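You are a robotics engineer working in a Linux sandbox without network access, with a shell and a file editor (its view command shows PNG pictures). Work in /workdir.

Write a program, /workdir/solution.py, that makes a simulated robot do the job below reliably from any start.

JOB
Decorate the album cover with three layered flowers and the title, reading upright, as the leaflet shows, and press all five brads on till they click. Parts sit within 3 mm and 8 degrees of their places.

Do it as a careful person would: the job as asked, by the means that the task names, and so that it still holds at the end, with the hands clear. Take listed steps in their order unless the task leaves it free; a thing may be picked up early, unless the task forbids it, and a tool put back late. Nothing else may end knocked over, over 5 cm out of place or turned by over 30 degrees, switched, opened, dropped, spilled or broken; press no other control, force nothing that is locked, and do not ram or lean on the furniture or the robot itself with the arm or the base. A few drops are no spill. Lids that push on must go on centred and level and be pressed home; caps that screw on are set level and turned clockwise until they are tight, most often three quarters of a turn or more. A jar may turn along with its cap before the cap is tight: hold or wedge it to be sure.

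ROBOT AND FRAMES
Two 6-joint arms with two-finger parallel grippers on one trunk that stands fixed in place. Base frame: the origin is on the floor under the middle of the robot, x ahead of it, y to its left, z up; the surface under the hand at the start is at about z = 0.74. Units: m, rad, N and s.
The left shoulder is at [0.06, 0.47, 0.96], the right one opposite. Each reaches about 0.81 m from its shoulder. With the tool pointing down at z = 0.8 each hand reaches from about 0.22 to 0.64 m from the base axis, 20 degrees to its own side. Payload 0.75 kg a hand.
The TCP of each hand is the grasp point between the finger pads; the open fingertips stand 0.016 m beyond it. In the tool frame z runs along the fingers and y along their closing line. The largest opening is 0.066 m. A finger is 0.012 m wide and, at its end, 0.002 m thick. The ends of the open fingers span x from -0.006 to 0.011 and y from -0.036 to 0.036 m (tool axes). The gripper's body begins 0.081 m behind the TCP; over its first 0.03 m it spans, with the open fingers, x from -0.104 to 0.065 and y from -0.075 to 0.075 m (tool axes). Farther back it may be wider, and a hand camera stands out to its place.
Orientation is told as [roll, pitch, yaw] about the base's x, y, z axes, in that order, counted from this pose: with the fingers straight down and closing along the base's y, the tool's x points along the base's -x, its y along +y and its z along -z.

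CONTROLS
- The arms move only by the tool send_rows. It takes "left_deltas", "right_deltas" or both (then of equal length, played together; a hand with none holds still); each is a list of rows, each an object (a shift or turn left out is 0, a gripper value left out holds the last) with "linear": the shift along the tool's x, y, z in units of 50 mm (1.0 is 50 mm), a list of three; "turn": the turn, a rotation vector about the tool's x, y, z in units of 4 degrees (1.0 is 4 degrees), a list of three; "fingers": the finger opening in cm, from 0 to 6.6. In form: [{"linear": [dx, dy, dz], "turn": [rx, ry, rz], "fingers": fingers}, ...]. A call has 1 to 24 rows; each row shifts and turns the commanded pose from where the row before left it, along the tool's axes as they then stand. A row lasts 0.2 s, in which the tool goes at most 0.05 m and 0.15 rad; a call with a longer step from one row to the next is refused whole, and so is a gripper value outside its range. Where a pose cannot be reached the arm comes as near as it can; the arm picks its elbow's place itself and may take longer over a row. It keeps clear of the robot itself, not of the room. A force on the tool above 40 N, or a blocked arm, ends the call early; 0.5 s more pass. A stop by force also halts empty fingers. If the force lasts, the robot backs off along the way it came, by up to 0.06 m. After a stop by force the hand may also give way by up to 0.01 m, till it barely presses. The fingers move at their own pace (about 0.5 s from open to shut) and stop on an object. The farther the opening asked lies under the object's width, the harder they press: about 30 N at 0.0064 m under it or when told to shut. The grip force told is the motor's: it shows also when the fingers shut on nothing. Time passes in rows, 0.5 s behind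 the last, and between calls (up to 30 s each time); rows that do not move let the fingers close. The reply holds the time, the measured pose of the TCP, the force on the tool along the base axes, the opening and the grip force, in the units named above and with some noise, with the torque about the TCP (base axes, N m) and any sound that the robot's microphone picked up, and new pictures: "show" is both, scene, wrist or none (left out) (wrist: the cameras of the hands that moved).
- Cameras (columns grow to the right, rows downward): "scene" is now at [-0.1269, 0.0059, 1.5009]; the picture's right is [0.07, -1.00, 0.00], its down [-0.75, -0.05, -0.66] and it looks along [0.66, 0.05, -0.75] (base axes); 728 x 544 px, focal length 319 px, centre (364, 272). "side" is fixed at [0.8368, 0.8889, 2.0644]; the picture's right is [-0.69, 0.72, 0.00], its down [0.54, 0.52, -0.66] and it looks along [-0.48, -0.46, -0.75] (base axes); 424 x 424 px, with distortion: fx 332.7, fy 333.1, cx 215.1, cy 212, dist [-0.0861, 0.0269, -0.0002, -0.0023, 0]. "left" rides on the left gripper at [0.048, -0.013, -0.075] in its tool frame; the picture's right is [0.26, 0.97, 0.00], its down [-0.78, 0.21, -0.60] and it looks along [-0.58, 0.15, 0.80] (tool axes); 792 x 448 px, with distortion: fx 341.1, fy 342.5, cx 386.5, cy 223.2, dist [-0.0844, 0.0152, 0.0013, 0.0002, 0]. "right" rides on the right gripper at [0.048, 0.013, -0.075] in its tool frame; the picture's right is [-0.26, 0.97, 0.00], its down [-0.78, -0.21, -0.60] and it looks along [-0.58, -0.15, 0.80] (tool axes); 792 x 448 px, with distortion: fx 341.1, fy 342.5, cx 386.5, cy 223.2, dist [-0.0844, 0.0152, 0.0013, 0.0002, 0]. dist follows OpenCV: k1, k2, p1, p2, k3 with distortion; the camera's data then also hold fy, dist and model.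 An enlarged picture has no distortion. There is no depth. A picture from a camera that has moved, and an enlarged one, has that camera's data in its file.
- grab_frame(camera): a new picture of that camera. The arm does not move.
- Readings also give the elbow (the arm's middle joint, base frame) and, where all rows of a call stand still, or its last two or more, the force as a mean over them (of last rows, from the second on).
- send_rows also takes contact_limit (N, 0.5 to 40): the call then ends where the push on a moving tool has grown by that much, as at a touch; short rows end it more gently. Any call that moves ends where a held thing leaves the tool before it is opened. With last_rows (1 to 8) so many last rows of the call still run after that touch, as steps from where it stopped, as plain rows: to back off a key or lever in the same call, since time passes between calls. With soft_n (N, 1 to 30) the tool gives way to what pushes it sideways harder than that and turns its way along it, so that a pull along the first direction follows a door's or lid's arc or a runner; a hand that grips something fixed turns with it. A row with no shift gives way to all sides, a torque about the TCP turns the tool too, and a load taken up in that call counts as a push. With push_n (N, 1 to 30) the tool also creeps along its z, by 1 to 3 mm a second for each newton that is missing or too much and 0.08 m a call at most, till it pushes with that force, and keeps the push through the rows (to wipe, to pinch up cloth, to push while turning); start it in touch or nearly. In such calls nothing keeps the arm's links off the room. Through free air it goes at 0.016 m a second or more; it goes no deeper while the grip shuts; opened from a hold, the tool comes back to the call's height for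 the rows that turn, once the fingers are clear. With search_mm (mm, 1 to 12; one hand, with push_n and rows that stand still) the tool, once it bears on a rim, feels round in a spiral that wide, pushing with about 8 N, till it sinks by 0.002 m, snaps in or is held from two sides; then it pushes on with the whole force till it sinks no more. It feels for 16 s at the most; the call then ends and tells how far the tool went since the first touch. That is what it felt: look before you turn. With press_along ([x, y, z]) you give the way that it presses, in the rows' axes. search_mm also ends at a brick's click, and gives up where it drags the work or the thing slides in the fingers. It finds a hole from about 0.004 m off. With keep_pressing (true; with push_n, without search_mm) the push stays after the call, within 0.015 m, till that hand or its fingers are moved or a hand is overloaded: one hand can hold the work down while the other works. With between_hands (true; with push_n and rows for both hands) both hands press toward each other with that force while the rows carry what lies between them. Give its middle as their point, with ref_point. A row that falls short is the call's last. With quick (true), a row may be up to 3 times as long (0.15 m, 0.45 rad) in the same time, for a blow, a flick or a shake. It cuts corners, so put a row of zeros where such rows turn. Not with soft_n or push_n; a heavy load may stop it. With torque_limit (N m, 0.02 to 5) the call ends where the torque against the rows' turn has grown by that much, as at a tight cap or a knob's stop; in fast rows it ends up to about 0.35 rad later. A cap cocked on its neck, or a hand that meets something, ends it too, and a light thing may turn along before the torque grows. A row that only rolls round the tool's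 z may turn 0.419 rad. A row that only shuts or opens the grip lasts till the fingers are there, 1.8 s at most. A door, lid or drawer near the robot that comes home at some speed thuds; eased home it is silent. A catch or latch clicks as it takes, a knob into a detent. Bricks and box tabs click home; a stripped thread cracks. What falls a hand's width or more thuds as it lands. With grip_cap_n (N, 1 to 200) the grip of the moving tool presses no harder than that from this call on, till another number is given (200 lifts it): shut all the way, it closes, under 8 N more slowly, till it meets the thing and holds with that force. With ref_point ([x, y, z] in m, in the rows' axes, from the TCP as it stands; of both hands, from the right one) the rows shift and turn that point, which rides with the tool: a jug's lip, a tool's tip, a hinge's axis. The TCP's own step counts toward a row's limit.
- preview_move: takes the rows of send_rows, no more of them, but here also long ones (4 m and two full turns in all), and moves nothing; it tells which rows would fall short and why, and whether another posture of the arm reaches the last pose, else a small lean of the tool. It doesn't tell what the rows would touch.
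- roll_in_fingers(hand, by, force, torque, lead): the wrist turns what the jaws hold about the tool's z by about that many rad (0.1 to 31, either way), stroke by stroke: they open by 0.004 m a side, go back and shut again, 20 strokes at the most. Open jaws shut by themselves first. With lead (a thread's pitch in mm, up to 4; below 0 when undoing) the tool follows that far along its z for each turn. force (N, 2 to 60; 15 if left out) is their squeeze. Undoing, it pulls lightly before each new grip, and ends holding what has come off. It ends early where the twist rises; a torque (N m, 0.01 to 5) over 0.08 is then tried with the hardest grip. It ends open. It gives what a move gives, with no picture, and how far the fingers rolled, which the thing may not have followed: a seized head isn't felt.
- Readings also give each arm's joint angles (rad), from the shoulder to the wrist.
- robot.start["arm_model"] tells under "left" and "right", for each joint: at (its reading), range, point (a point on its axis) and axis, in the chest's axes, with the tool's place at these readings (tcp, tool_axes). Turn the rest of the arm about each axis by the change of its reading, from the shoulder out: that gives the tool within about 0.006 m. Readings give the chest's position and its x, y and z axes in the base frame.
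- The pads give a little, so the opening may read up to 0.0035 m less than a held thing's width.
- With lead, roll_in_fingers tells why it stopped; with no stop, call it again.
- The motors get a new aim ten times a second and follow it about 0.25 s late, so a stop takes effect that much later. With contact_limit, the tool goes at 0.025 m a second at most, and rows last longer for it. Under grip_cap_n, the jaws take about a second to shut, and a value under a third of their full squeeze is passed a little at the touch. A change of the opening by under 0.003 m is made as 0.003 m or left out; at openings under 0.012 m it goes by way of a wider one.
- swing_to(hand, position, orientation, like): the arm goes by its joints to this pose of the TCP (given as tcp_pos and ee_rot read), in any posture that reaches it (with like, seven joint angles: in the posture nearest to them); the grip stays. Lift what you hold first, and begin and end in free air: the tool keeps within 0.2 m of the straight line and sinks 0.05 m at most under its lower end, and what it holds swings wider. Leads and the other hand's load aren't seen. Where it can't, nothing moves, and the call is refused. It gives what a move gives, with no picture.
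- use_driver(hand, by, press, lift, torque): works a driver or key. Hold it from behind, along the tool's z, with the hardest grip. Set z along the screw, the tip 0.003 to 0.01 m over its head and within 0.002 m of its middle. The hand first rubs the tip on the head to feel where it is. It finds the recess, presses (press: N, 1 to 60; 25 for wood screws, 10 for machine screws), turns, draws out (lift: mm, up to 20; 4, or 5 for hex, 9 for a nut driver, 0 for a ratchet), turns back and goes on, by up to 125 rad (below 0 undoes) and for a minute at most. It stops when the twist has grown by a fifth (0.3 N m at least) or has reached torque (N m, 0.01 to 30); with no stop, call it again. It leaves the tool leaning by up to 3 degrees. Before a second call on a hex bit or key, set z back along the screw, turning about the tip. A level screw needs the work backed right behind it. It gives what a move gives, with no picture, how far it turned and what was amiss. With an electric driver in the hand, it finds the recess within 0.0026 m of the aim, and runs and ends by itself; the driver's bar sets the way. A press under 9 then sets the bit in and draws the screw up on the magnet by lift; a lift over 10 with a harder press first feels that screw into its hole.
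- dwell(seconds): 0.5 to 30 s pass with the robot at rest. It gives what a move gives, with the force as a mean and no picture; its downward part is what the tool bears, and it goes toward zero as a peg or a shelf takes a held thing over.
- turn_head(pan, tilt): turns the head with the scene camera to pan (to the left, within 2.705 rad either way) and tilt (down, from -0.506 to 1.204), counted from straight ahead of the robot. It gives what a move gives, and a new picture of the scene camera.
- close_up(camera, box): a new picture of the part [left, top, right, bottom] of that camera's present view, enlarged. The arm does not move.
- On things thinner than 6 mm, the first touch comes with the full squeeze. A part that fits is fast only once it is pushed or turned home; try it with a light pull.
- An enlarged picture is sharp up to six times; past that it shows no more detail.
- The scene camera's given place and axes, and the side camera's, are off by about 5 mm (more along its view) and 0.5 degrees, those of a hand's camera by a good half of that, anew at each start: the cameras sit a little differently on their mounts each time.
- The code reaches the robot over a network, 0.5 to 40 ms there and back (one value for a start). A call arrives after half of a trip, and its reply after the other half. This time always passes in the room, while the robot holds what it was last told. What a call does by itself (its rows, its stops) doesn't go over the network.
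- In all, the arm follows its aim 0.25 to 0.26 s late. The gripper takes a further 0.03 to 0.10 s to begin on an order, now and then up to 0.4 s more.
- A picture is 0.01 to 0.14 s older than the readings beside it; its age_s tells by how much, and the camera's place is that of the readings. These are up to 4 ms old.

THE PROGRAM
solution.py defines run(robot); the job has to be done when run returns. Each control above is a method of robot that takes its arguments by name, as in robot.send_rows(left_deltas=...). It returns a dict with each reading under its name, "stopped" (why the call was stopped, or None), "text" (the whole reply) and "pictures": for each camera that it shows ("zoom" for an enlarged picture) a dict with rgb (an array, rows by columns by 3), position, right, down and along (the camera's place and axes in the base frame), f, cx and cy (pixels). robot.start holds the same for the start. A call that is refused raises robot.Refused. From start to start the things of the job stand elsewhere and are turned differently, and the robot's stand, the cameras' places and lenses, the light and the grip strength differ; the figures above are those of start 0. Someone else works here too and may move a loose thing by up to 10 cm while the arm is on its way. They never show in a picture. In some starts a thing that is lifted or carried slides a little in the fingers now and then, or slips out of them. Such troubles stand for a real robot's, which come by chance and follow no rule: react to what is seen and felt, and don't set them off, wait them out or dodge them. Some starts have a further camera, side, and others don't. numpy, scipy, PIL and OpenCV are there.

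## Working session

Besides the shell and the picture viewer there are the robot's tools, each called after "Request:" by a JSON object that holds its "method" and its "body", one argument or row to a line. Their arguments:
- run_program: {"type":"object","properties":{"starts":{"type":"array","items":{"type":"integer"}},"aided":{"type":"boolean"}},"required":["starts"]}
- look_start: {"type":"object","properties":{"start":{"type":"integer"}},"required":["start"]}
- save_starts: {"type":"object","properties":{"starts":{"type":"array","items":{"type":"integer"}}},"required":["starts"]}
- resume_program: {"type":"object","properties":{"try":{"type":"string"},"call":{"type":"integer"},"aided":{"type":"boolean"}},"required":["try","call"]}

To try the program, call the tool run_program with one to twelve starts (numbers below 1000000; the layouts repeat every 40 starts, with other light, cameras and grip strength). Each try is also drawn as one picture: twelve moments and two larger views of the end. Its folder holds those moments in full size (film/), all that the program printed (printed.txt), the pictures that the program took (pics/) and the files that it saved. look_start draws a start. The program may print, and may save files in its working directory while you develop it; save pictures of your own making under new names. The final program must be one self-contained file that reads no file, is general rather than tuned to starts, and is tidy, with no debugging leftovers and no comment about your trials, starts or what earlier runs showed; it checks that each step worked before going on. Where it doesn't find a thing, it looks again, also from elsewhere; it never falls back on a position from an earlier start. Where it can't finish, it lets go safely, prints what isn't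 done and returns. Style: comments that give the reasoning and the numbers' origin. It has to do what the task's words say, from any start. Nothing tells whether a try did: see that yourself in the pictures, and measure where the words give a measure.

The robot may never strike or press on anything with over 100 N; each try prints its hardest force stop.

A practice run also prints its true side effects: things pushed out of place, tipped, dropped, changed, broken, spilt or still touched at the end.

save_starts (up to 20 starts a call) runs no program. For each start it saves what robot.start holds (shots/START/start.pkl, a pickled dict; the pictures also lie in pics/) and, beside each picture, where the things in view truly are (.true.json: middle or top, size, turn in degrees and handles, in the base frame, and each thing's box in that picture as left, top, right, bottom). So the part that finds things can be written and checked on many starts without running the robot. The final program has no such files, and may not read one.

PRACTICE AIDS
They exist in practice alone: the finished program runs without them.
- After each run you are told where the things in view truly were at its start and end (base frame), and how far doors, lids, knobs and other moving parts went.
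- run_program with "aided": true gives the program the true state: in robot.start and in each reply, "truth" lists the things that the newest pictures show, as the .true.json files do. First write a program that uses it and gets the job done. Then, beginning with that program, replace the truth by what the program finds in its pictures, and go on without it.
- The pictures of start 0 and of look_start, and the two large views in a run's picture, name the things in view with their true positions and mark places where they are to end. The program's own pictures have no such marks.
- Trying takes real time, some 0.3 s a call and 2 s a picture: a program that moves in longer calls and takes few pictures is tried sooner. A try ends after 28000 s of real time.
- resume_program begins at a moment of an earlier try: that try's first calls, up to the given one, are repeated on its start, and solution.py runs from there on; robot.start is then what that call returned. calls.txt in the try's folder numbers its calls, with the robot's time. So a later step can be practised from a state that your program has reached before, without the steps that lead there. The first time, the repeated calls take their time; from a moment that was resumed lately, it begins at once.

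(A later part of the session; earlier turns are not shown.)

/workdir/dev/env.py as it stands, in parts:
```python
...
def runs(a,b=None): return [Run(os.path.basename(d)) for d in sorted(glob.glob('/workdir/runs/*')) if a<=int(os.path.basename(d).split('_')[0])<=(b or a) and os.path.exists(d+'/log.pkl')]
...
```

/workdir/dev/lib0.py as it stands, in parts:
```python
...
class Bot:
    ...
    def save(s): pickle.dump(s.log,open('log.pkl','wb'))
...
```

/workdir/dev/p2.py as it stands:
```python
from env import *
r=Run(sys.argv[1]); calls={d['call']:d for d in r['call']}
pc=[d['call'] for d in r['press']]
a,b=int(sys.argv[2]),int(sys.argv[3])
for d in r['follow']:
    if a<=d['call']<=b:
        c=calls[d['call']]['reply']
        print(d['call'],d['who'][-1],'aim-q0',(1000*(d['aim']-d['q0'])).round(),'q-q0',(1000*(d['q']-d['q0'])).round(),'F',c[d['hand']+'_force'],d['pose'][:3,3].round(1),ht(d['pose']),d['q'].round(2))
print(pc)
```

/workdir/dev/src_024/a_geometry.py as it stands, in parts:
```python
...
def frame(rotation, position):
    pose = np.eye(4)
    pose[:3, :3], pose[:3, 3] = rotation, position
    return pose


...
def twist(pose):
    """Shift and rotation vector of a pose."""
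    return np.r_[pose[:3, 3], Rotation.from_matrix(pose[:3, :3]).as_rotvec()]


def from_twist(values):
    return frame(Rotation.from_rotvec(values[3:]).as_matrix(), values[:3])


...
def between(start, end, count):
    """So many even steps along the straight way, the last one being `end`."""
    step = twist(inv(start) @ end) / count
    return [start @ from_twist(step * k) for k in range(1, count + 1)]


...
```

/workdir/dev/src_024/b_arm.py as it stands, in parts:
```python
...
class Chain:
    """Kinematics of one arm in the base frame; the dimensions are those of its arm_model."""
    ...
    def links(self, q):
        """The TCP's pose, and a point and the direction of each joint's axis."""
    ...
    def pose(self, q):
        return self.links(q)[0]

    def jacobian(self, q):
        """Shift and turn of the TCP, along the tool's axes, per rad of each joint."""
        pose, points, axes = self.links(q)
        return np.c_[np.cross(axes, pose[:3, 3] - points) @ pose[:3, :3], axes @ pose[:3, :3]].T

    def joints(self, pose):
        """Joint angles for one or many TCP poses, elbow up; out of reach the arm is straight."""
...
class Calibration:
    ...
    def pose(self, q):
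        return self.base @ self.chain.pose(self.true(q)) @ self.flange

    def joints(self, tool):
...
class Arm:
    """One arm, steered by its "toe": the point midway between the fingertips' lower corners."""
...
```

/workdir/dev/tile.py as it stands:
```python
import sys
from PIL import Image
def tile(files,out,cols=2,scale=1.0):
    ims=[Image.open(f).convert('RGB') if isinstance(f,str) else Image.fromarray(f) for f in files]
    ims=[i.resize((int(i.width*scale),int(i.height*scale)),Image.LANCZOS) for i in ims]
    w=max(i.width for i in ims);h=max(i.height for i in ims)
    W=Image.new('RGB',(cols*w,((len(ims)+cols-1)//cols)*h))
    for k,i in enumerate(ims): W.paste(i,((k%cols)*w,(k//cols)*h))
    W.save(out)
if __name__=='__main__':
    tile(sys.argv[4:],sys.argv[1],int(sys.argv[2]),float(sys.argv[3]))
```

```bash
cd /workdir/dev; python p2.py 024_start62 129 147; python - <<'EOF'
from env import *
# movement at the easing off
rows=[]
for r in runs(20,24):
    fl=r['follow']
    for a,b in zip(fl,fl[1:]):
        if b['who'][-1]=='let_go': rows.append((r.start,b['q'][2],*(b['pose']-a['pose'])[:3,3],*(1000*(b['q']-b['q0']))))
rows=np.array(rows); print(len(rows)); print(np.percentile(rows[:,4],[1,5,25,50,75,95,99])); print(rows[rows[:,4]>1].round(1))
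st=pickle.load(open('/workdir/shots/0/start.pkl','rb')); print([j['range'] for j in st['arm_model']['right']['joints']] if 'joints' in st['arm_model']['right'] else st['arm_model']['right'])
EOF
```

```text
130 settle aim-q0 [ 10. -31. -18. -55. -15.  56.] q-q0 [  8.   2. -16. -55.  -5.  55.] F [-4.9, -3.8, 0.8] [ 92.2 -57.2  32.2] (45, 47) [0.59 1.18 0.65 0.3  0.52 2.82]
131 settle aim-q0 [-12. -32.  16.  58. -12. -58.] q-q0 [ -8.  -1.   4.  42.  -1. -44.] F [4.1, 2.4, -0.3] [ 93.3 -59.   32.2] (45, 47) [0.58 1.18 0.66 0.34 0.52 2.78]
132 settle aim-q0 [  0. -31.  19.  21. -16. -17.] q-q0 [  1.  -1.  19.  14. -11.  -9.] F [-0.3, -0.6, 0.0] [ 90.6 -59.2  26.7] (45, 47) [0.58 1.18 0.68 0.36 0.51 2.77]
133 settle aim-q0 [ -1. -31. -10.  -0.  -9.   1.] q-q0 [ -0.   0. -15.  -5.   7.   7.] F [-2.2, -1.8, -1.0] [ 92.6 -58.   31.9] (45, 48) [0.58 1.18 0.66 0.35 0.51 2.77]
134 settle aim-q0 [ -2. -31.  20.  14. -18. -18.] q-q0 [-1.  0. 21.  4. -7. -9.] F [6.6, 4.2, -1.0] [ 89.9 -60.7  23.7] (45, 47) [0.58 1.18 0.68 0.36 0.51 2.76]
135 settle aim-q0 [-10. -31.  -8.  64. -16. -62.] q-q0 [ -7.  -0.   3.  51.  -6. -50.] F [-3.5, -2.3, 0.2] [ 91.1 -60.6  25.3] (46, 48) [0.58 1.18 0.68 0.41 0.5  2.71]
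136 settle aim-q0 [ 10. -31. -29. -44.  -0.  48.] q-q0 [  6.   1. -20. -43.   3.  47.] F [-5.2, -3.1, -0.8] [ 93.9 -58.3  32. ] (45, 48) [0.58 1.18 0.66 0.36 0.5  2.76]
137 settle aim-q0 [  5. -31.  15.  -3.  -0.   3.] q-q0 [ 2. -2. 17. -1. -3. -1.] F [2.7, 0.7, -0.6] [ 90.4 -58.9  26.5] (45, 47) [0.58 1.18 0.68 0.36 0.5  2.76]
138 settle aim-q0 [  0. -31.  -8.  -5. -12.   6.] q-q0 [-0.  1. -2. -5. -7.  4.] F [3.2, 2.3, -1.5] [ 92.1 -58.9  27.6] (45, 48) [0.58 1.18 0.68 0.36 0.49 2.76]
139 settle aim-q0 [  0. -31.  -7.  -1.   6.   4.] q-q0 [ -0.  -1. -14. -11.  16.   8.] F [-7.1, -3.2, 0.9] [ 93.1 -58.8  31.6] (45, 48) [0.58 1.18 0.66 0.35 0.51 2.77]
140 settle aim-q0 [ -1. -31.  19.  21. -19. -18.] q-q0 [ 0.  1. 10.  7. -9. -5.] F [5.7, 2.9, -0.1] [ 92.  -59.   28.3] (45, 48) [0.58 1.18 0.67 0.35 0.5  2.77]
141 sink aim-q0 [  0.   7. -18.  -0.   5.  -0.] q-q0 [  1.  18. -21.  -7.  12.   6.] F [-10.7, -6.6, 3.8] [ 91.7 -58.6  22.3] (45, 47) [0.58 1.2  0.65 0.35 0.51 2.77]
142 sink aim-q0 [  0.   2. -18.  -0.   6.  -0.] q-q0 [  0.  13. -27.  -9.  15.  12.] F [-2.9, -2.0, 4.5] [ 92.9 -57.7  22.3] (45, 47) [0.58 1.21 0.63 0.34 0.53 2.78]
144 line aim-q0 [ -5. -62.  17.  22. -15. -28.] q-q0 [ -1.  -2.   6.  11.  -3. -15.] F [11.0, 6.6, -3.6] [ 91.6 -58.5  22.3] (45, 47) [0.58 1.21 0.63 0.35 0.53 2.77]
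145 let_go aim-q0 [  0. -31. -19.  -1.   6.  -0.] q-q0 [-0. -2. -3. -3.  2.  1.] F [-4.9, -3.2, -0.9] [ 92.3 -58.4  24.3] (45, 47) [0.58 1.21 0.63 0.35 0.53 2.77]
147 sink aim-q0 [  0. -65. -19.  -1.   6.  -0.] q-q0 [ -1.   1. -37.  -9.  26.   9.] F [1.9, 1.7, -2.5] [ 95.8 -56.   37. ] (46, 48) [0.58 1.21 0.59 0.33 0.56 2.78]
[]
560
[-1.51 -0.89 -0.13  0.07  0.45  2.21  4.3 ]
[[101.    1.    2.2   2.1   4.9  -0.3   3.  -21.6  -3.5  15.    1.5]
 [102.    1.5   1.4   0.2   1.3  -0.8  -6.1   6.9   6.3 -11.7  -8.6]
 [108.    0.9   1.1  -1.6   3.3   2.6   1.6 -15.9  -8.4  10.    7.1]
 [108.    1.    0.   -0.1   1.2  -0.3  -0.5  -3.9   2.4   5.9  -3. ]
 [ 40.    1.1  -0.    0.6   1.1  -0.2   1.2  -7.4   4.9   7.1  -3.1]
 [ 50.    0.8   0.8  -2.3   7.9  -0.3  -1.6 -21.9   1.8  19.8  -6. ]
 [ 51.    1.1   0.1  -0.    1.3  -0.3  -1.2  -3.1   3.1   5.8  -2.5]
 [ 51.    1.    1.1   0.3   2.1   0.1  -0.6  -6.6  -5.6   3.9   5.9]
 [ 57.    0.9   0.5  -0.1   1.3  -0.3   0.   -4.6   0.9   4.6  -1. ]
 [ 73.    1.1   0.9   1.    2.4   0.4  -0.4  -9.1  -2.8   8.6   5.1]
 [ 75.    0.8  -0.1   0.2   1.5  -0.4  -0.2  -6.1   4.    9.7  -6.4]
 [ 78.    1.1   0.7  -1.6   2.5  -0.2   0.5 -10.9   4.2   7.   -4.6]
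 [ 78.    1.    0.8   0.1   1.5  -0.2  -0.7  -3.3  -4.6   2.4   3.4]
 [ 83.    0.7   1.2   1.    1.9   0.3   2.2  -9.2  -1.9   2.1   1.7]
 [ 83.    0.8   0.3  -0.1   1.    0.    0.6  -6.   -3.3   7.3   2.4]
 [ 83.    1.1   1.3   0.7   1.4   0.8   0.5  -6.   -5.9   3.4   9.4]
 [ 83.    0.8   0.9   0.7   1.7   0.6   4.3 -15.   -1.    9.4   1.3]
 [101.    0.8   0.   -0.    3.   -0.1  -1.4  -8.5   3.3  12.9  -1.1]
 [101.    0.8   1.2   1.2   3.4   0.3   2.8 -19.5  -6.6  18.2   7.1]
 [101.    1.    2.    2.1   4.4   0.6   2.8 -21.8  -7.3  16.1   4.1]
 [102.    0.7   0.1  -0.1   1.8  -0.2  -3.   -0.    1.9   2.4  -0.3]
 [102.    0.9   0.1  -1.1   1.7  -0.6  -0.3  -5.5   7.5   2.5  -3. ]
 [102.    0.7   1.7  -0.1   4.4  -0.6  -0.6 -14.   -9.7  11.8   7.1]
 [102.    0.7   1.6   0.6   3.5  -0.2   0.8 -12.9  -5.7   8.8   4.7]
 [102.    0.9   1.    1.6   3.    0.3   0.   -9.8   2.5   5.2  -1.3]
 [102.    1.7   1.4   1.3   2.   -0.5  -1.2  -5.8   1.6  -0.   -0. ]
 [102.    1.4   1.2   1.9   1.9   0.5   0.7  -7.4   5.9   5.1   1.5]
 [102.    1.3   0.4   0.9   1.4  -0.5  -2.7  -1.6   3.7   0.3  -2.8]
 [102.    1.9   0.6  -0.8   1.   -0.9  -0.1   0.3   8.    2.8  -4.9]
 [102.    1.8   3.1   0.6   4.1   1.9  -4.4  -0.    7.8   2.1   0.7]
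 [102.    1.7   0.4   0.8   3.2   1.8   1.2  -1.7  -0.9   0.7  -0.6]
 [142.    0.7   1.    1.    2.6   0.5   2.  -14.1  -8.8  10.9  12.1]
 [142.    0.7   0.4   0.8   2.3   0.8   3.1 -16.8  -4.4  17.8  -5.3]
 [ 62.    0.7   0.2   0.6   1.2  -0.1   1.7  -9.2  -1.9   8.7   3. ]
 [ 62.    0.6   0.2   1.    2.4   0.7   0.5  -9.3  -2.    8.9   1.9]
 [ 62.    1.    0.7   0.7   1.7  -0.1  -0.2  -5.1  -0.4   3.3   1. ]
 [ 62.    0.9   1.    0.6   1.1   0.    0.4  -4.5  -1.4   5.    0.5]
 [ 73.    1.1   0.2   0.8   2.    1.3   1.7 -12.3  -7.9  13.5   6.4]
 [ 73.    1.2   0.7   0.2   1.5   0.1   0.   -6.4  -5.1   6.2   7.6]
 [ 73.    1.1   0.6   1.3   1.3  -0.5   0.5  -5.4   1.9   1.5  -2.3]
 [ 75.    1.    0.5  -0.4   1.2  -0.2   0.1  -4.7   3.8   3.8  -4.7]
 [ 75.    0.9   0.1   0.3   1.5  -0.4  -0.3  -5.7   2.5   9.2  -1.8]
 [ 78.    1.1   1.3  -1.2   1.5  -1.1   1.5  -8.9   2.2   3.   -5.2]
 [ 78.    0.9   0.4  -0.1   2.4  -0.5  -1.5  -5.4   2.6   8.6  -1.7]
 [ 78.    0.8   1.2  -0.1   1.6  -0.5   2.1 -11.7  -5.4   8.6   4.7]
 [ 78.    1.1   0.9   0.3   1.6   0.1   1.2  -8.3  -0.6   8.   -1.2]
 [ 78.    1.    1.5   0.5   1.9   0.1   0.7  -8.1  -5.4   5.2   3.2]
 [ 75.    1.1  -0.6  -0.1   1.3   0.3   1.1  -6.9  -4.    9.6  -0.3]
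 [ 61.    1.2   0.2   0.3   2.    1.2   0.   -8.   -2.4  11.6   4.6]
 [101.    1.    0.4  -0.5   1.9   0.    0.4  -7.9   2.3   8.3  -1.1]
 [101.    0.8   1.5   2.5   4.3   0.6   1.2 -19.7  -3.5  16.4   4.3]
 [101.    1.    1.    0.9   1.3   0.6   1.3  -9.1  -8.1   6.3  12.2]
 [101.    1.1   0.3   0.8   1.5  -1.   -1.   -3.8   5.8   2.6  -7.9]
 [102.    0.7   0.8   0.1   3.8  -0.1   0.8 -17.5 -14.7  19.2  13.5]
 [102.    1.    1.6  -2.    4.3   0.6   0.5 -15.7  -3.5  11.9   4.4]
 [102.    0.7   2.3   1.2   4.2   0.4   0.6 -15.   -6.7   9.6   9. ]
 [102.    1.    2.3   2.    4.7  -0.4   0.9 -16.8   2.8   9.7  -4.9]
 [102.    0.7   2.1   1.1   3.9   0.2  -0.3 -10.5  -3.5   5.5   4. ]
 [102.    0.9   1.1  -0.1   2.1  -0.6  -1.2  -4.6   3.    3.   -1.8]
 [118.    1.1   0.2  -1.2   2.2   0.8  -0.4  -7.2   2.2   6.3   0.9]
 [118.    1.1   1.   -1.3   4.3  -0.2  -0.5 -14.8   4.1  14.6  -4. ]
 [118.    0.9   1.5   1.4   4.2   0.1   1.8 -19.3  -6.8  19.1   7.6]
 [118.    1.   -0.3   0.6   2.4   0.3  -1.1  -7.1  -6.3  12.3   5.5]
 [ 40.    0.8   0.4  -0.1   1.8  -0.3   0.5 -11.   -9.1  12.8  10.4]
 [ 40.    1.2  -0.1   0.4   1.5   0.2  -1.2  -3.3  -0.8   5.6   2.2]
 [ 44.    0.7  -0.1  -0.2   1.4   0.    2.  -11.   -3.5  13.9  -0.1]
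 [ 44.    1.1   1.6  -1.3   2.2   0.7  -0.4  -6.2  -1.4   5.1   2.6]
 [ 44.    0.9  -0.1  -0.7   1.6   0.4  -0.4  -6.9  11.4   8.2 -11.6]
 [ 61.    1.2   0.    0.2   1.   -1.2   0.9  -7.2   2.7  11.4  -7.4]
 [ 61.    0.9   0.1  -0.8   2.5   1.3   1.5 -12.6   2.4  14.3  -3.5]
 [ 62.    0.6   0.6   0.1   2.   -0.1  -1.5  -3.   -3.3   2.3   0.7]
 [ 75.    1.    0.3   0.    1.2   0.8   0.2  -5.3   0.5   8.3  -1.4]
 [ 75.    0.8   0.4  -0.7   2.3   0.3   1.1 -10.7   2.9  10.3  -1.3]
 [ 75.    0.8   0.4   1.2   1.2   0.4   2.5 -11.1  -0.6  10.6  -0.7]
 [ 75.    0.9   0.4   0.1   1.5   0.    0.8  -6.6  -2.6   6.2   1.8]]
{'at': [0.89239, 0.22305, 0.0, 1.34687, 0.00122, 1.58092, 0.89012], 'range': [[-3.05433, 3.05433], [-1.81514, 1.22173], [0.0, 0.0], [0.03491, 3.10669], [-3.05433, 3.05433], [-1.8326, 2.19911], [-3.05433, 3.05433]], 'point': [[0.06, -0.47, -0.0481], [0.06, -0.47, 0.0], [0.06, -0.47, 0.0], [0.1381, -0.3731, 0.2794], [0.2636, -0.2174, 0.2796], [0.3264, -0.1396, 0.2797], [0.3257, -0.1402, 0.1749]], 'axis': [[0.0, 0.0, 1.0], [-0.7785, 0.6276, 0.0], [0.0, 0.0, 0.0], [-0.7785, 0.6276, 0.0], [0.6276, 0.7785, 0.0009], [-0.7785, 0.6276, 0.0012], [-0.0067, -0.0064, -1.0]], 'slides': [False, False, False, False, False, False, False], 'tcp': [0.3251, -0.1408, 0.0799], 'tool_axes': [[-1.0, -0.0015, 0.0059], [-0.0015, 1.0, -0.0064], [-0.0059, -0.0064, -1.0]]}
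```

```bash
cd /workdir/dev; cat > t34.py <<'EOF'
from env import *
rows=[]
for r in runs(20,24):
    fl=r['follow']
    for a,b in zip(fl,fl[1:]):
        w=b['who']
        if w[-1] in('settle','travel') or w[-2]=='lift' or w[-1]=='line' and w[-2] in('thread','press_home'):
            if a['hand']==b['hand']: rows.append((r.start+1000*(b['hand']=='left'),b['n'],b['q'][2],*(1000*(b['aim']-b['q']))[1:3],*(1000*(b['q']-b['q0']))[1:3],*(1000*(b['aim']-a['aim']))[1:3],w[-1]=='settle',(1000*(b['aim']-b['q']))[4]))
R=np.array(rows); np.save('lag.npy',R)
for lo,hi in((.5,.7),(.7,.85),(.85,1.0),(1.0,1.2),(1.2,1.5),(1.5,2),(2,2.6)):
    S=R[(R[:,2]>lo)&(R[:,2]<=hi)&(abs(R[:,6])>2.5)&(R[:,1]<=4)&(abs(R[:,6])<60)]
    A=np.c_[np.ones(len(S)),np.sign(S[:,6]),S[:,3]+30,S[:,7],S[:,8]]
    c=np.linalg.lstsq(A,S[:,4],rcond=None)[0]; c0=np.linalg.lstsq(A[:,:2],S[:,4],rcond=None)[0]
    res=S[:,4]-A@c
    by={int(s):round(res[S[:,0]==s].mean()) for s in np.unique(S[:,0]) if (S[:,0]==s).sum()>5}
    print(lo,hi,len(S),c0,(S[:,4]-A[:,:2]@c0).std().round(1),'|',c,res.std().round(1),by)
EOF
python t34.py
```

```text
0.5 0.7 245 [-5.25  2.11] 13.6 | [-5.8   0.76 -0.52  0.22  0.14] 12.6 {62: 3, 75: 23, 78: 7, 101: 5, 102: -5, 142: -1, 1062: -12, 1102: -2, 1142: -9}
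0.7 0.85 558 [-7.85  1.74] 12.4 | [-6.87  1.37 -0.64  0.27  0.18] 10.6 {40: 4, 57: -5, 61: 2, 62: -4, 68: -3, 73: -3, 75: 5, 78: 2, 83: 9, 101: 1, 102: 1, 118: 5, 142: 0, 1044: -4, 1051: -9, 1062: -1, 1075: -4, 1101: 0, 1102: -12, 1142: 1}
0.85 1.0 557 [-4.01  3.05] 10.0 | [-4.86  3.55 -0.36  0.1   0.1 ] 9.3 {40: 2, 50: 0, 51: -2, 61: -4, 62: -1, 68: 0, 73: 3, 75: 9, 78: -5, 83: -1, 101: -2, 102: 0, 108: 0, 142: 5, 1044: -9, 1057: -2, 1062: -7, 1068: -5, 1073: -5, 1075: -5, 1078: -1, 1083: 0, 1101: 1, 1102: 0, 1108: 5, 1118: 4, 1142: -6}
1.0 1.2 1443 [-5.42  4.54] 8.1 | [-5.31  3.27 -0.3   0.09  0.17] 7.2 {40: 1, 44: -3, 50: -3, 51: 1, 57: 0, 61: 1, 62: 0, 65: -3, 68: 0, 73: 2, 75: 0, 78: -2, 83: 3, 101: 2, 102: 5, 108: 1, 118: 1, 142: -3, 1040: -2, 1044: 1, 1051: -5, 1057: 2, 1061: 2, 1062: -1, 1065: 6, 1068: -3, 1073: -5, 1075: 0, 1078: -1, 1083: 2, 1101: -1, 1102: -1, 1108: -2, 1118: 0, 1142: -2}
1.2 1.5 825 [-4.48  4.23] 7.2 | [-3.71  1.61 -0.2   0.07  0.19] 6.4 {40: 0, 44: -2, 50: -3, 51: 2, 57: -1, 61: -4, 62: 2, 65: -1, 68: -4, 73: 0, 75: 1, 78: -1, 83: 2, 101: 3, 102: 2, 108: 2, 118: -1, 142: -1, 1040: 0, 1044: 0, 1050: -3, 1051: -2, 1061: 0, 1062: -2, 1065: 2, 1068: -3, 1073: 0, 1075: -2, 1078: 2, 1083: -3, 1101: 2, 1102: -3, 1108: -1, 1118: -1, 1142: -3}
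1.5 2 502 [-4.97  5.74] 5.7 | [-4.78  1.58 -0.01  0.    0.26] 5.1 {40: 0, 50: -3, 51: -1, 57: -3, 61: -3, 65: -2, 73: 4, 75: 1, 78: 2, 83: 1, 101: 1, 102: 2, 118: -2, 142: -2, 1040: -1, 1044: -1, 1051: -2, 1061: 1, 1062: 0, 1068: -3, 1073: -2, 1075: -1, 1078: -2, 1083: 0, 1101: 0, 1102: 2, 1108: 3, 1118: -3, 1142: -2}
2 2.6 144 [-3.91  6.49] 4.4 | [-3.37  3.83 -0.02  0.01  0.15] 4.2 {51: 3, 61: 1, 73: 0, 75: 2, 78: 0, 101: 3, 1051: -3, 1075: 0, 1101: 3}
```

```bash
cd /workdir/dev; cat > t35.py <<'EOF'
from env import *
out=[]
for r in runs(21,24):
    if r.dir.split('/')[-1][:3] in('022',): continue
    st=r['start'][0]['reply']; ch={h:Chain(h) for h in('left','right')}
    def rd(rep,h): return frame(Rotation.from_euler('xyz',rep[h+'_ee_rot']).as_matrix()@np.diag([-1,1,-1]),1000*np.array(rep[h+'_tcp_pos']))
    aim={h:rd(st,h) for h in ch}; q={h:ch[h].joints(aim[h]) for h in ch}
    who={f['call']:f['who'] for f in r['follow']}
    for c in r['call']:
        if c['name']=='swing_to': h=c['kw']['hand']; aim[h]=ch[h].pose(Arm.PARKED); q[h]=ch[h].joints(rd(c['reply'],h))
        if c['name']=='send_rows':
            h='left' if 'left_deltas' in c['kw'] else 'right'; qs=[ch[h].joints(aim[h])]
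            for row in c['kw'][h+'_deltas']:
                aim[h]=aim[h]@from_twist(np.r_[np.array(row['linear'])*50,np.radians(np.array(row['turn'])*4)]); qs.append(ch[h].joints(aim[h]))
            q1=ch[h].joints(rd(c['reply'],h))
            out.append(dict(run=r.dir[-12:],h=h,call=c['call'],aims=np.array(qs),q0=q[h],q=q1,who=who.get(c['call'],['','still']),F=c['reply'][h+'_force'],T=c['reply'][h+'_wrist_torque'],told=np.delete(c['reply'][h+'_joint angles'],2) if h+'_joint angles' in c['reply'] else None)); q[h]=q1
pickle.dump(out,open('moves.pkl','wb'))
S=[o for o in out if o['who'][-1]=='still' and o['q'][2]<.9]
print(len(S),np.percentile([1000*(o['q']-o['q0'])[2] for o in S],[1,5,25,50,75,95,99]))
for o in [o for o in out if o['run'].endswith('24_start62') and 125<o['call']<150]:
    ch=Chain(o['h']); pose,pts,ax=ch.links(o['q']); tq=np.cross(ax,pose[:3,3]-pts)@o['F']/1000+ax@o['T']
    print(o['call'],o['who'][-1],len(o['aims'])-1,'aim',o['aims'][-1][[1,2,4]].round(3)*1000,'q',o['q'][[1,2,4]].round(3)*1000,'lag',(o['aims'][-1]-o['q'])[[1,2,4]].round(3)*1000,'tq',tq[[1,2,4]].round(2),None if o['told'] is None else o['told'][[1,2,4]]*1000)
EOF
python t35.py
```

```text
455 [-305.37   -9.05   -3.49   -0.83    0.89    4.54   56.13]
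126 travel 10 aim [1136.  658.  538.] q [1149.  664.  551.] lag [-13.  -5. -13.] tq [0.08 1.28 1.24] [1150.  663.  550.]
127 still 1 aim [1136.  658.  538.] q [1150.  663.  550.] lag [-14.  -5. -12.] tq [-0.54  0.75  1.  ] [1152.  661.  550.]
128 line 4 aim [1166.  677.  513.] q [1182.  669.  527.] lag [-16.   8. -13.] tq [-1.62 -0.96 -0.17] [1183.  667.  525.]
129 still 1 aim [1166.  677.  513.] q [1183.  669.  525.] lag [-17.   8. -12.] tq [-1.22 -0.28  0.21] [1185.  667.  525.]
130 settle 1 aim [1152.  652.  511.] q [1185.  653.  520.] lag [-33.  -2.  -9.] tq [0.39 0.99 0.74] [1185.  653.  518.]
131 settle 1 aim [1153.  670.  508.] q [1184.  657.  519.] lag [-31.  12. -11.] tq [-0.58 -0.94 -0.69] [1185.  656.  518.]
132 settle 1 aim [1153.  676.  503.] q [1183.  676.  508.] lag [-30.  -0.  -5.] tq [0.08 0.12 0.04] [1185.  674.  508.]
133 settle 1 aim [1152.  667.  499.] q [1183.  662.  514.] lag [-31.   5. -15.] tq [1.23 1.09 0.55] [1185.  660.  515.]
134 settle 1 aim [1152.  681.  497.] q [1184.  682.  507.] lag [-31.  -1. -11.] tq [-0.43 -1.19 -0.81] [1183.  682.  504.]
135 settle 1 aim [1153.  675.  491.] q [1183.  685.  502.] lag [-31. -10. -11.] tq [0.59 0.9  0.6 ] [1185.  682.  501.]
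136 settle 1 aim [1152.  656.  502.] q [1184.  664.  504.] lag [-32.  -9.  -3.] tq [1.41 1.52 0.81] [1185.  663.  503.]
137 settle 1 aim [1153.  680.  504.] q [1182.  681.  502.] lag [-29.  -1.   2.] tq [-0.14 -0.48 -0.51] [1183.  677.  503.]
138 settle 1 aim [1151.  673.  490.] q [1183.  679.  495.] lag [-32.  -5.  -5.] tq [ 0.59 -0.09 -0.19] [1183.  677.  496.]
139 settle 1 aim [1152.  672.  501.] q [1183.  665.  510.] lag [-30.   7. -10.] tq [0.44 1.16 0.89] [1185.  661.  510.]
140 settle 1 aim [1152.  684.  492.] q [1183.  674.  502.] lag [-31.   9. -10.] tq [-0.8  -1.2  -0.74] [1183.  674.  503.]
141 sink 4 aim [1190.  657.  507.] q [1201.  653.  513.] lag [-11.   3.  -6.] tq [-0.81  1.    1.14] [1203.  651.  515.]
142 sink 4 aim [1204.  635.  519.] q [1214.  626.  529.] lag [-11.   9. -10.] tq [-2.46 -0.93  0.16] [1215.  627.  527.]
143 still 1 aim [1204.  635.  519.] q [1215.  625.  529.] lag [-11.  10. -10.] tq [-2.72 -1.09  0.04] [1215.  628.  525.]
144 line 2 aim [1152.  642.  514.] q [1213.  631.  526.] lag [-60.  11. -12.] tq [ 0.62 -1.1  -1.21] [1213.  632.  525.]
145 let_go 1 aim [1181.  612.  532.] q [1211.  628.  528.] lag [-30. -16.   3.] tq [1.49 1.51 0.78] [1213.  623.  531.]
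146 still 1 aim [1181.  612.  532.] q [1211.  625.  531.] lag [-29. -13.   1.] tq [1.12 1.16 0.66] [1213.  621.  532.]
147 sink 4 aim [1146.  607.  537.] q [1212.  588.  557.] lag [-65.  18. -20.] tq [ 1.37  0.49 -0.09] [1213.  585.  557.]
148 line 1 aim [1134.  585.  582.] q [1200.  574.  595.] lag [-66.  11. -13.] tq [ 1.09  0.4  -0.17] [1201.  574.  593.]
149 still 1 aim [1134.  585.  582.] q [1196.  577.  595.] lag [-62.   9. -13.] tq [ 1.84  0.74 -0.07] [1199.  574.  595.]
```

```bash
cd /workdir/dev; cat > t36.py <<'EOF'
from env import *
out=pickle.load(open('moves.pkl','rb'))
ch={h:Chain(h) for h in('left','right')}
for o in out:
    pose,pts,ax=ch[o['h']].links(o['q']); o['tq']=np.cross(ax,pose[:3,3]-pts)@o['F']/1000+ax@o['T']
    o['dev']=1000*(o['q']-o['aims'][-1])[2]-5-o['tq'][2]/.23
    o['free']=o['who'][-1] in('settle','travel') or o['who'][-2]=='lift' or o['who'][-1]=='line' and o['who'][-2] in('thread','press_home')
for lo,hi in((.5,.7),(.7,.85),(.85,1.0),(1.0,1.2),(1.2,1.5),(1.5,2),(2,2.6)):
    d=np.array([o['dev'] for o in out if o['free'] and lo<o['q'][2]<hi]); print(lo,hi,len(d),np.percentile(d,[1,10,50,90,99]),'mm',np.percentile(d,[1,10,50,90,99])*.302*np.sin(((lo+hi)/2-.196)/2))
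S=[o for o in out if o['run'].endswith('4_start102') and o['h']=='right'][40:260]
def sim(lam,w,tol,rtol,sub,its):
    res=[]; W=np.r_[[.001]*3,[w]*3]; c=ch['right']; prev=None
    for o in S:
        if prev is None or abs(prev-o['aims'][0]).max()>1e-4: qa=o['aims'][0].copy()
        prev=o['aims'][-1]
        ps=[c.pose(a) for a in o['aims'][-5:]]
        if len(o['aims'])>5: qa=o['aims'][-5].copy()
        for a,b in zip(ps,ps[1:]):
            for p in between(a,b,sub):
                for it in range(its):
                    e=twist(inv(c.pose(qa))@p)
                    if norm(e[:3])<tol and norm(e[3:])<rtol: break
                    J=c.jacobian(qa)*W[:,None]; qa=qa+J.T@np.linalg.solve(J@J.T+lam**2*np.eye(6),e*W)
        if o['free'] and o['q'][2]<1.1: res.append((o['dev'],1000*(qa-o['aims'][-1])[2]))
    res=np.array(res); return res[:,0].std().round(1),(res[:,0]-res[:,1]).std().round(1),np.corrcoef(res.T)[0,1].round(2),res[:,1].std().round(1)
if __name__=='__main__':
  for lam in (.02,.05,.1):
    for w in (1,.3):
        for tol,rtol,its in ((1,.01,60),(2,.02,60),(.5,.005,60),(0,0,3)):
            print(lam,w,tol,rtol,its,*sim(lam,w,tol,rtol,2,its))
EOF
timeout 550 python t36.py
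```

```text
0.5 0.7 257 [-26.77 -14.61   0.11  16.35  32.84] mm [-1.62 -0.89  0.01  0.99  1.99]
0.7 0.85 432 [-18.33 -10.03   3.76  18.97  37.69] mm [-1.58 -0.87  0.32  1.64  3.25]
0.85 1.0 545 [-19.87  -8.85   1.95  13.89  23.12] mm [-2.14 -0.95  0.21  1.49  2.49]
1.0 1.2 1352 [-18.63  -8.29   1.24  11.11  20.09] mm [-2.46 -1.09  0.16  1.47  2.65]
1.2 1.5 1062 [-14.95  -5.89   1.66   9.34  17.73] mm [-2.46 -0.97  0.27  1.54  2.92]
1.5 2 848 [-13.6   -7.19  -0.53   5.94  12.87] mm [-2.88 -1.52 -0.11  1.26  2.72]
2 2.6 303 [-15.12  -8.73  -2.18   3.57   8.92] mm [-3.97 -2.29 -0.57  0.94  2.34]
0.02 1 1 0.01 60 13.5 13.8 0.0 2.9
0.02 1 2 0.02 60 13.5 13.8 0.0 2.9
0.02 1 0.5 0.005 60 13.5 13.4 0.11 1.9
0.02 1 0 0 3 13.5 13.5 0.12 0.0
0.02 0.3 1 0.01 60 13.5 13.9 -0.01 3.2
0.02 0.3 2 0.02 60 13.5 13.9 -0.01 3.2
0.02 0.3 0.5 0.005 60 13.5 13.5 0.08 2.2
0.02 0.3 0 0 3 13.5 13.5 0.08 0.1
0.05 1 1 0.01 60 13.5 14.7 -0.01 5.8
0.05 1 2 0.02 60 13.5 15.3 0.01 7.3
0.05 1 0.5 0.005 60 13.5 14.1 -0.03 3.7
0.05 1 0 0 3 13.5 13.5 0.06 1.3
0.05 0.3 1 0.01 60 13.5 15.4 -0.05 6.8
0.05 0.3 2 0.02 60 13.5 16.2 -0.05 8.3
0.05 0.3 0.5 0.005 60 13.5 14.7 -0.09 4.7
0.05 0.3 0 0 3 13.5 13.6 0.02 2.1
0.1 1 1 0.01 60 13.5 16.3 -0.03 8.8
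0.1 1 2 0.02 60 13.5 18.3 -0.07 11.4
0.1 1 0.5 0.005 60 13.5 14.6 -0.02 5.3
0.1 1 0 0 3 13.5 15.6 0.0 7.9
0.1 0.3 1 0.01 60 13.5 17.7 -0.09 10.3
0.1 0.3 2 0.02 60 13.5 19.6 -0.08 13.1
0.1 0.3 0.5 0.005 60 13.5 15.1 -0.02 6.6
0.1 0.3 0 0 3 13.5 17.1 -0.04 10.0
```

```bash
cd /workdir/dev; cat > t37.py <<'EOF'
from t36 import *
rows=[]
for a,o in zip(out,out[1:]):
    if o['free'] and o['q'][2]<1.1 and a['h']==o['h'] and a['run']==o['run']:
        k=.302*np.sin((o['q'][2]-.196)/2)
        rows.append((o['dev']*k,len(o['aims'])-1,a['dev']*k,*(o['aims'][-1]-o['aims'][-2]),*(o['aims'][-1]-o['q0']),o['dev'],1000*(o['q']-o['aims'][-1])[4]-o['tq'][4]/.14,1000*(o['q']-o['aims'][-1])[0]-o['tq'][0]/.13,1000*(o['q']-o['aims'][-1])[3]-o['tq'][3]/.08))
R=np.array(rows)
for S in (R[R[:,1]==1],R[R[:,1]>5]):
    print(len(S),S[:,0].mean().round(2),S[:,0].std().round(2),np.corrcoef(S.T)[0].round(2),S[:,-4:].std(0),S[:,-4:].mean(0))
EOF
python t37.py 2>/dev/null
```

```text
0.5 0.7 257 [-26.77 -14.61   0.11  16.35  32.84] mm [-1.62 -0.89  0.01  0.99  1.99]
0.7 0.85 432 [-18.33 -10.03   3.76  18.97  37.69] mm [-1.58 -0.87  0.32  1.64  3.25]
0.85 1.0 545 [-19.87  -8.85   1.95  13.89  23.12] mm [-2.14 -0.95  0.21  1.49  2.49]
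1.0 1.2 1352 [-18.63  -8.29   1.24  11.11  20.09] mm [-2.46 -1.09  0.16  1.47  2.65]
1.2 1.5 1062 [-14.95  -5.89   1.66   9.34  17.73] mm [-2.46 -0.97  0.27  1.54  2.92]
1.5 2 848 [-13.6   -7.19  -0.53   5.94  12.87] mm [-2.88 -1.52 -0.11  1.26  2.72]
2 2.6 303 [-15.12  -8.73  -2.18   3.57   8.92] mm [-3.97 -2.29 -0.57  0.94  2.34]
964 0.1 0.92 [ 1.     nan  0.62  0.02  0.   -0.06 -0.01  0.04  0.    0.02  0.02 -0.36 -0.03  0.17  0.    0.97 -0.43  0.02  0.07] [9.66 9.54 3.99 6.65] [ 1.17  4.84 -0.02  0.14]
259 0.36 1.31 [ 1.   -0.05  0.11  0.06  0.15 -0.15 -0.09 -0.   -0.01  0.08  0.1  -0.14 -0.08 -0.05  0.01  0.98 -0.58  0.01  0.23] [12.26  9.61  5.93  6.37] [ 3.35 -8.2  -1.2  -0.67]
```

```bash
cd /workdir/dev; cat > t38.py <<'EOF'
import io,contextlib
with contextlib.redirect_stdout(io.StringIO()): from t36 import *
K=np.array([.13,.23,.23,.08,.14,.01])
for lo,hi in((.5,.7),(.7,.9),(.9,1.1),(1.1,1.5),(1.5,2),(2,2.8)):
    S=[o for o in out if o['free'] and lo<o['q'][2]<hi]
    lag=1000*np.array([o['aims'][-1]-o['q'] for o in S]); d=1000*np.array([o['aims'][-1]-o['aims'][-2] for o in S]); m=1000*np.array([o['q']-o['q0'] for o in S])
    print(lo,hi,len(S),' '.join(f'{j}:[{lag[(d[:,j]<-12)&(m[:,j]<-5),j].mean():.0f} {lag[(d[:,j]>12)&(m[:,j]>5),j].mean():.0f}]({((d[:,j]<-12)&(m[:,j]<-5)).sum()},{((d[:,j]>12)&(m[:,j]>5)).sum()})' for j in range(6)))
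    for w in ('let_go','sink'):
        S=[o for o in out if o['who'][-1]==w and o['who'][-2] in('carry','lift','thread') and lo<o['q'][2]<hi]
        m=1000*np.array([o['q']-o['q0'] for o in S]); print('      ',w,len(S),m.mean(0),m.std(0))
EOF
python t38.py 2>/dev/null
```

```text
0.5 0.7 257 0:[-3 3](6,17) 1:[-56 -8](32,31) 2:[-14 -5](71,36) 3:[-3 6](42,33) 4:[-5 2](44,56) 5:[-6 4](33,59)
       let_go 21 [ 0.08  0.04 -4.21 -2.09  4.2   1.6 ] [0.42 1.99 8.45 4.39 6.78 5.2 ]
       sink 63 [-0.03 -0.15 -8.25 -1.26  5.13  0.31] [ 0.57 10.7  10.17  4.73  7.16  5.21]
0.7 0.9 592 0:[-2 2](26,62) 1:[-54 -6](87,88) 2:[-16 -2](123,78) 3:[-4 5](77,83) 4:[-5 3](114,145) 5:[-5 4](101,114)
       let_go 43 [ 0.01  0.32 -5.13 -0.68  5.35  0.75] [0.49 1.25 6.04 4.09 6.11 3.81]
       sink 128 [-0.04 -1.08 -4.79 -0.33  3.95  0.04] [ 0.59 11.99  7.47  4.24  5.54  4.09]
0.9 1.1 1171 0:[-3 2](58,95) 1:[-53 -6](182,186) 2:[-15 1](262,153) 3:[-3 3](136,159) 4:[-7 3](211,302) 5:[-4 4](215,227)
       let_go 105 [ 0.05  0.3  -2.48  0.13  2.2   0.15] [0.45 0.84 4.3  2.89 4.15 2.9 ]
       sink 264 [ 0.04 -1.21 -3.69 -0.15  3.08  0.09] [ 0.63 11.65  5.14  3.96  4.49  3.71]
1.1 1.5 1628 0:[-4 3](99,189) 1:[-50 -4](320,238) 2:[-16 1](285,220) 3:[-3 4](265,259) 4:[-6 5](313,402) 5:[-4 4](293,422)
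       let_go 116 [ 0.08  0.19 -1.14 -0.24  1.18  0.46] [0.46 0.77 2.36 2.59 2.96 3.29]
       sink 367 [ 0.1  -7.19 -1.5  -0.61  1.63  0.35] [ 0.67 10.63  3.4   4.13  3.91  3.95]
1.5 2 848 0:[-4 4](71,116) 1:[-44 -5](227,123) 2:[-14 4](107,133) 3:[-3 4](187,204) 4:[-4 5](239,180) 5:[-4 5](182,266)
       let_go 29 [ 0.18  0.23 -0.47 -1.13  0.33  1.54] [0.53 0.61 1.25 2.74 2.02 3.63]
       sink 167 [  0.1  -11.14  -0.28  -0.81   0.63   0.45] [0.96 7.95 1.48 6.95 2.49 6.54]
2 2.8 303 0:[-3 4](59,12) 1:[-38 0](142,13) 2:[-8 6](3,84) 3:[-6 6](87,98) 4:[-5 4](98,74) 5:[-3 5](92,99)
       let_go 0 nan nan
       sink 74 [ -0.13 -13.62  -0.27  -6.62  -0.82   4.09] [ 1.52  3.35  1.12 12.92  2.77 12.71]
```

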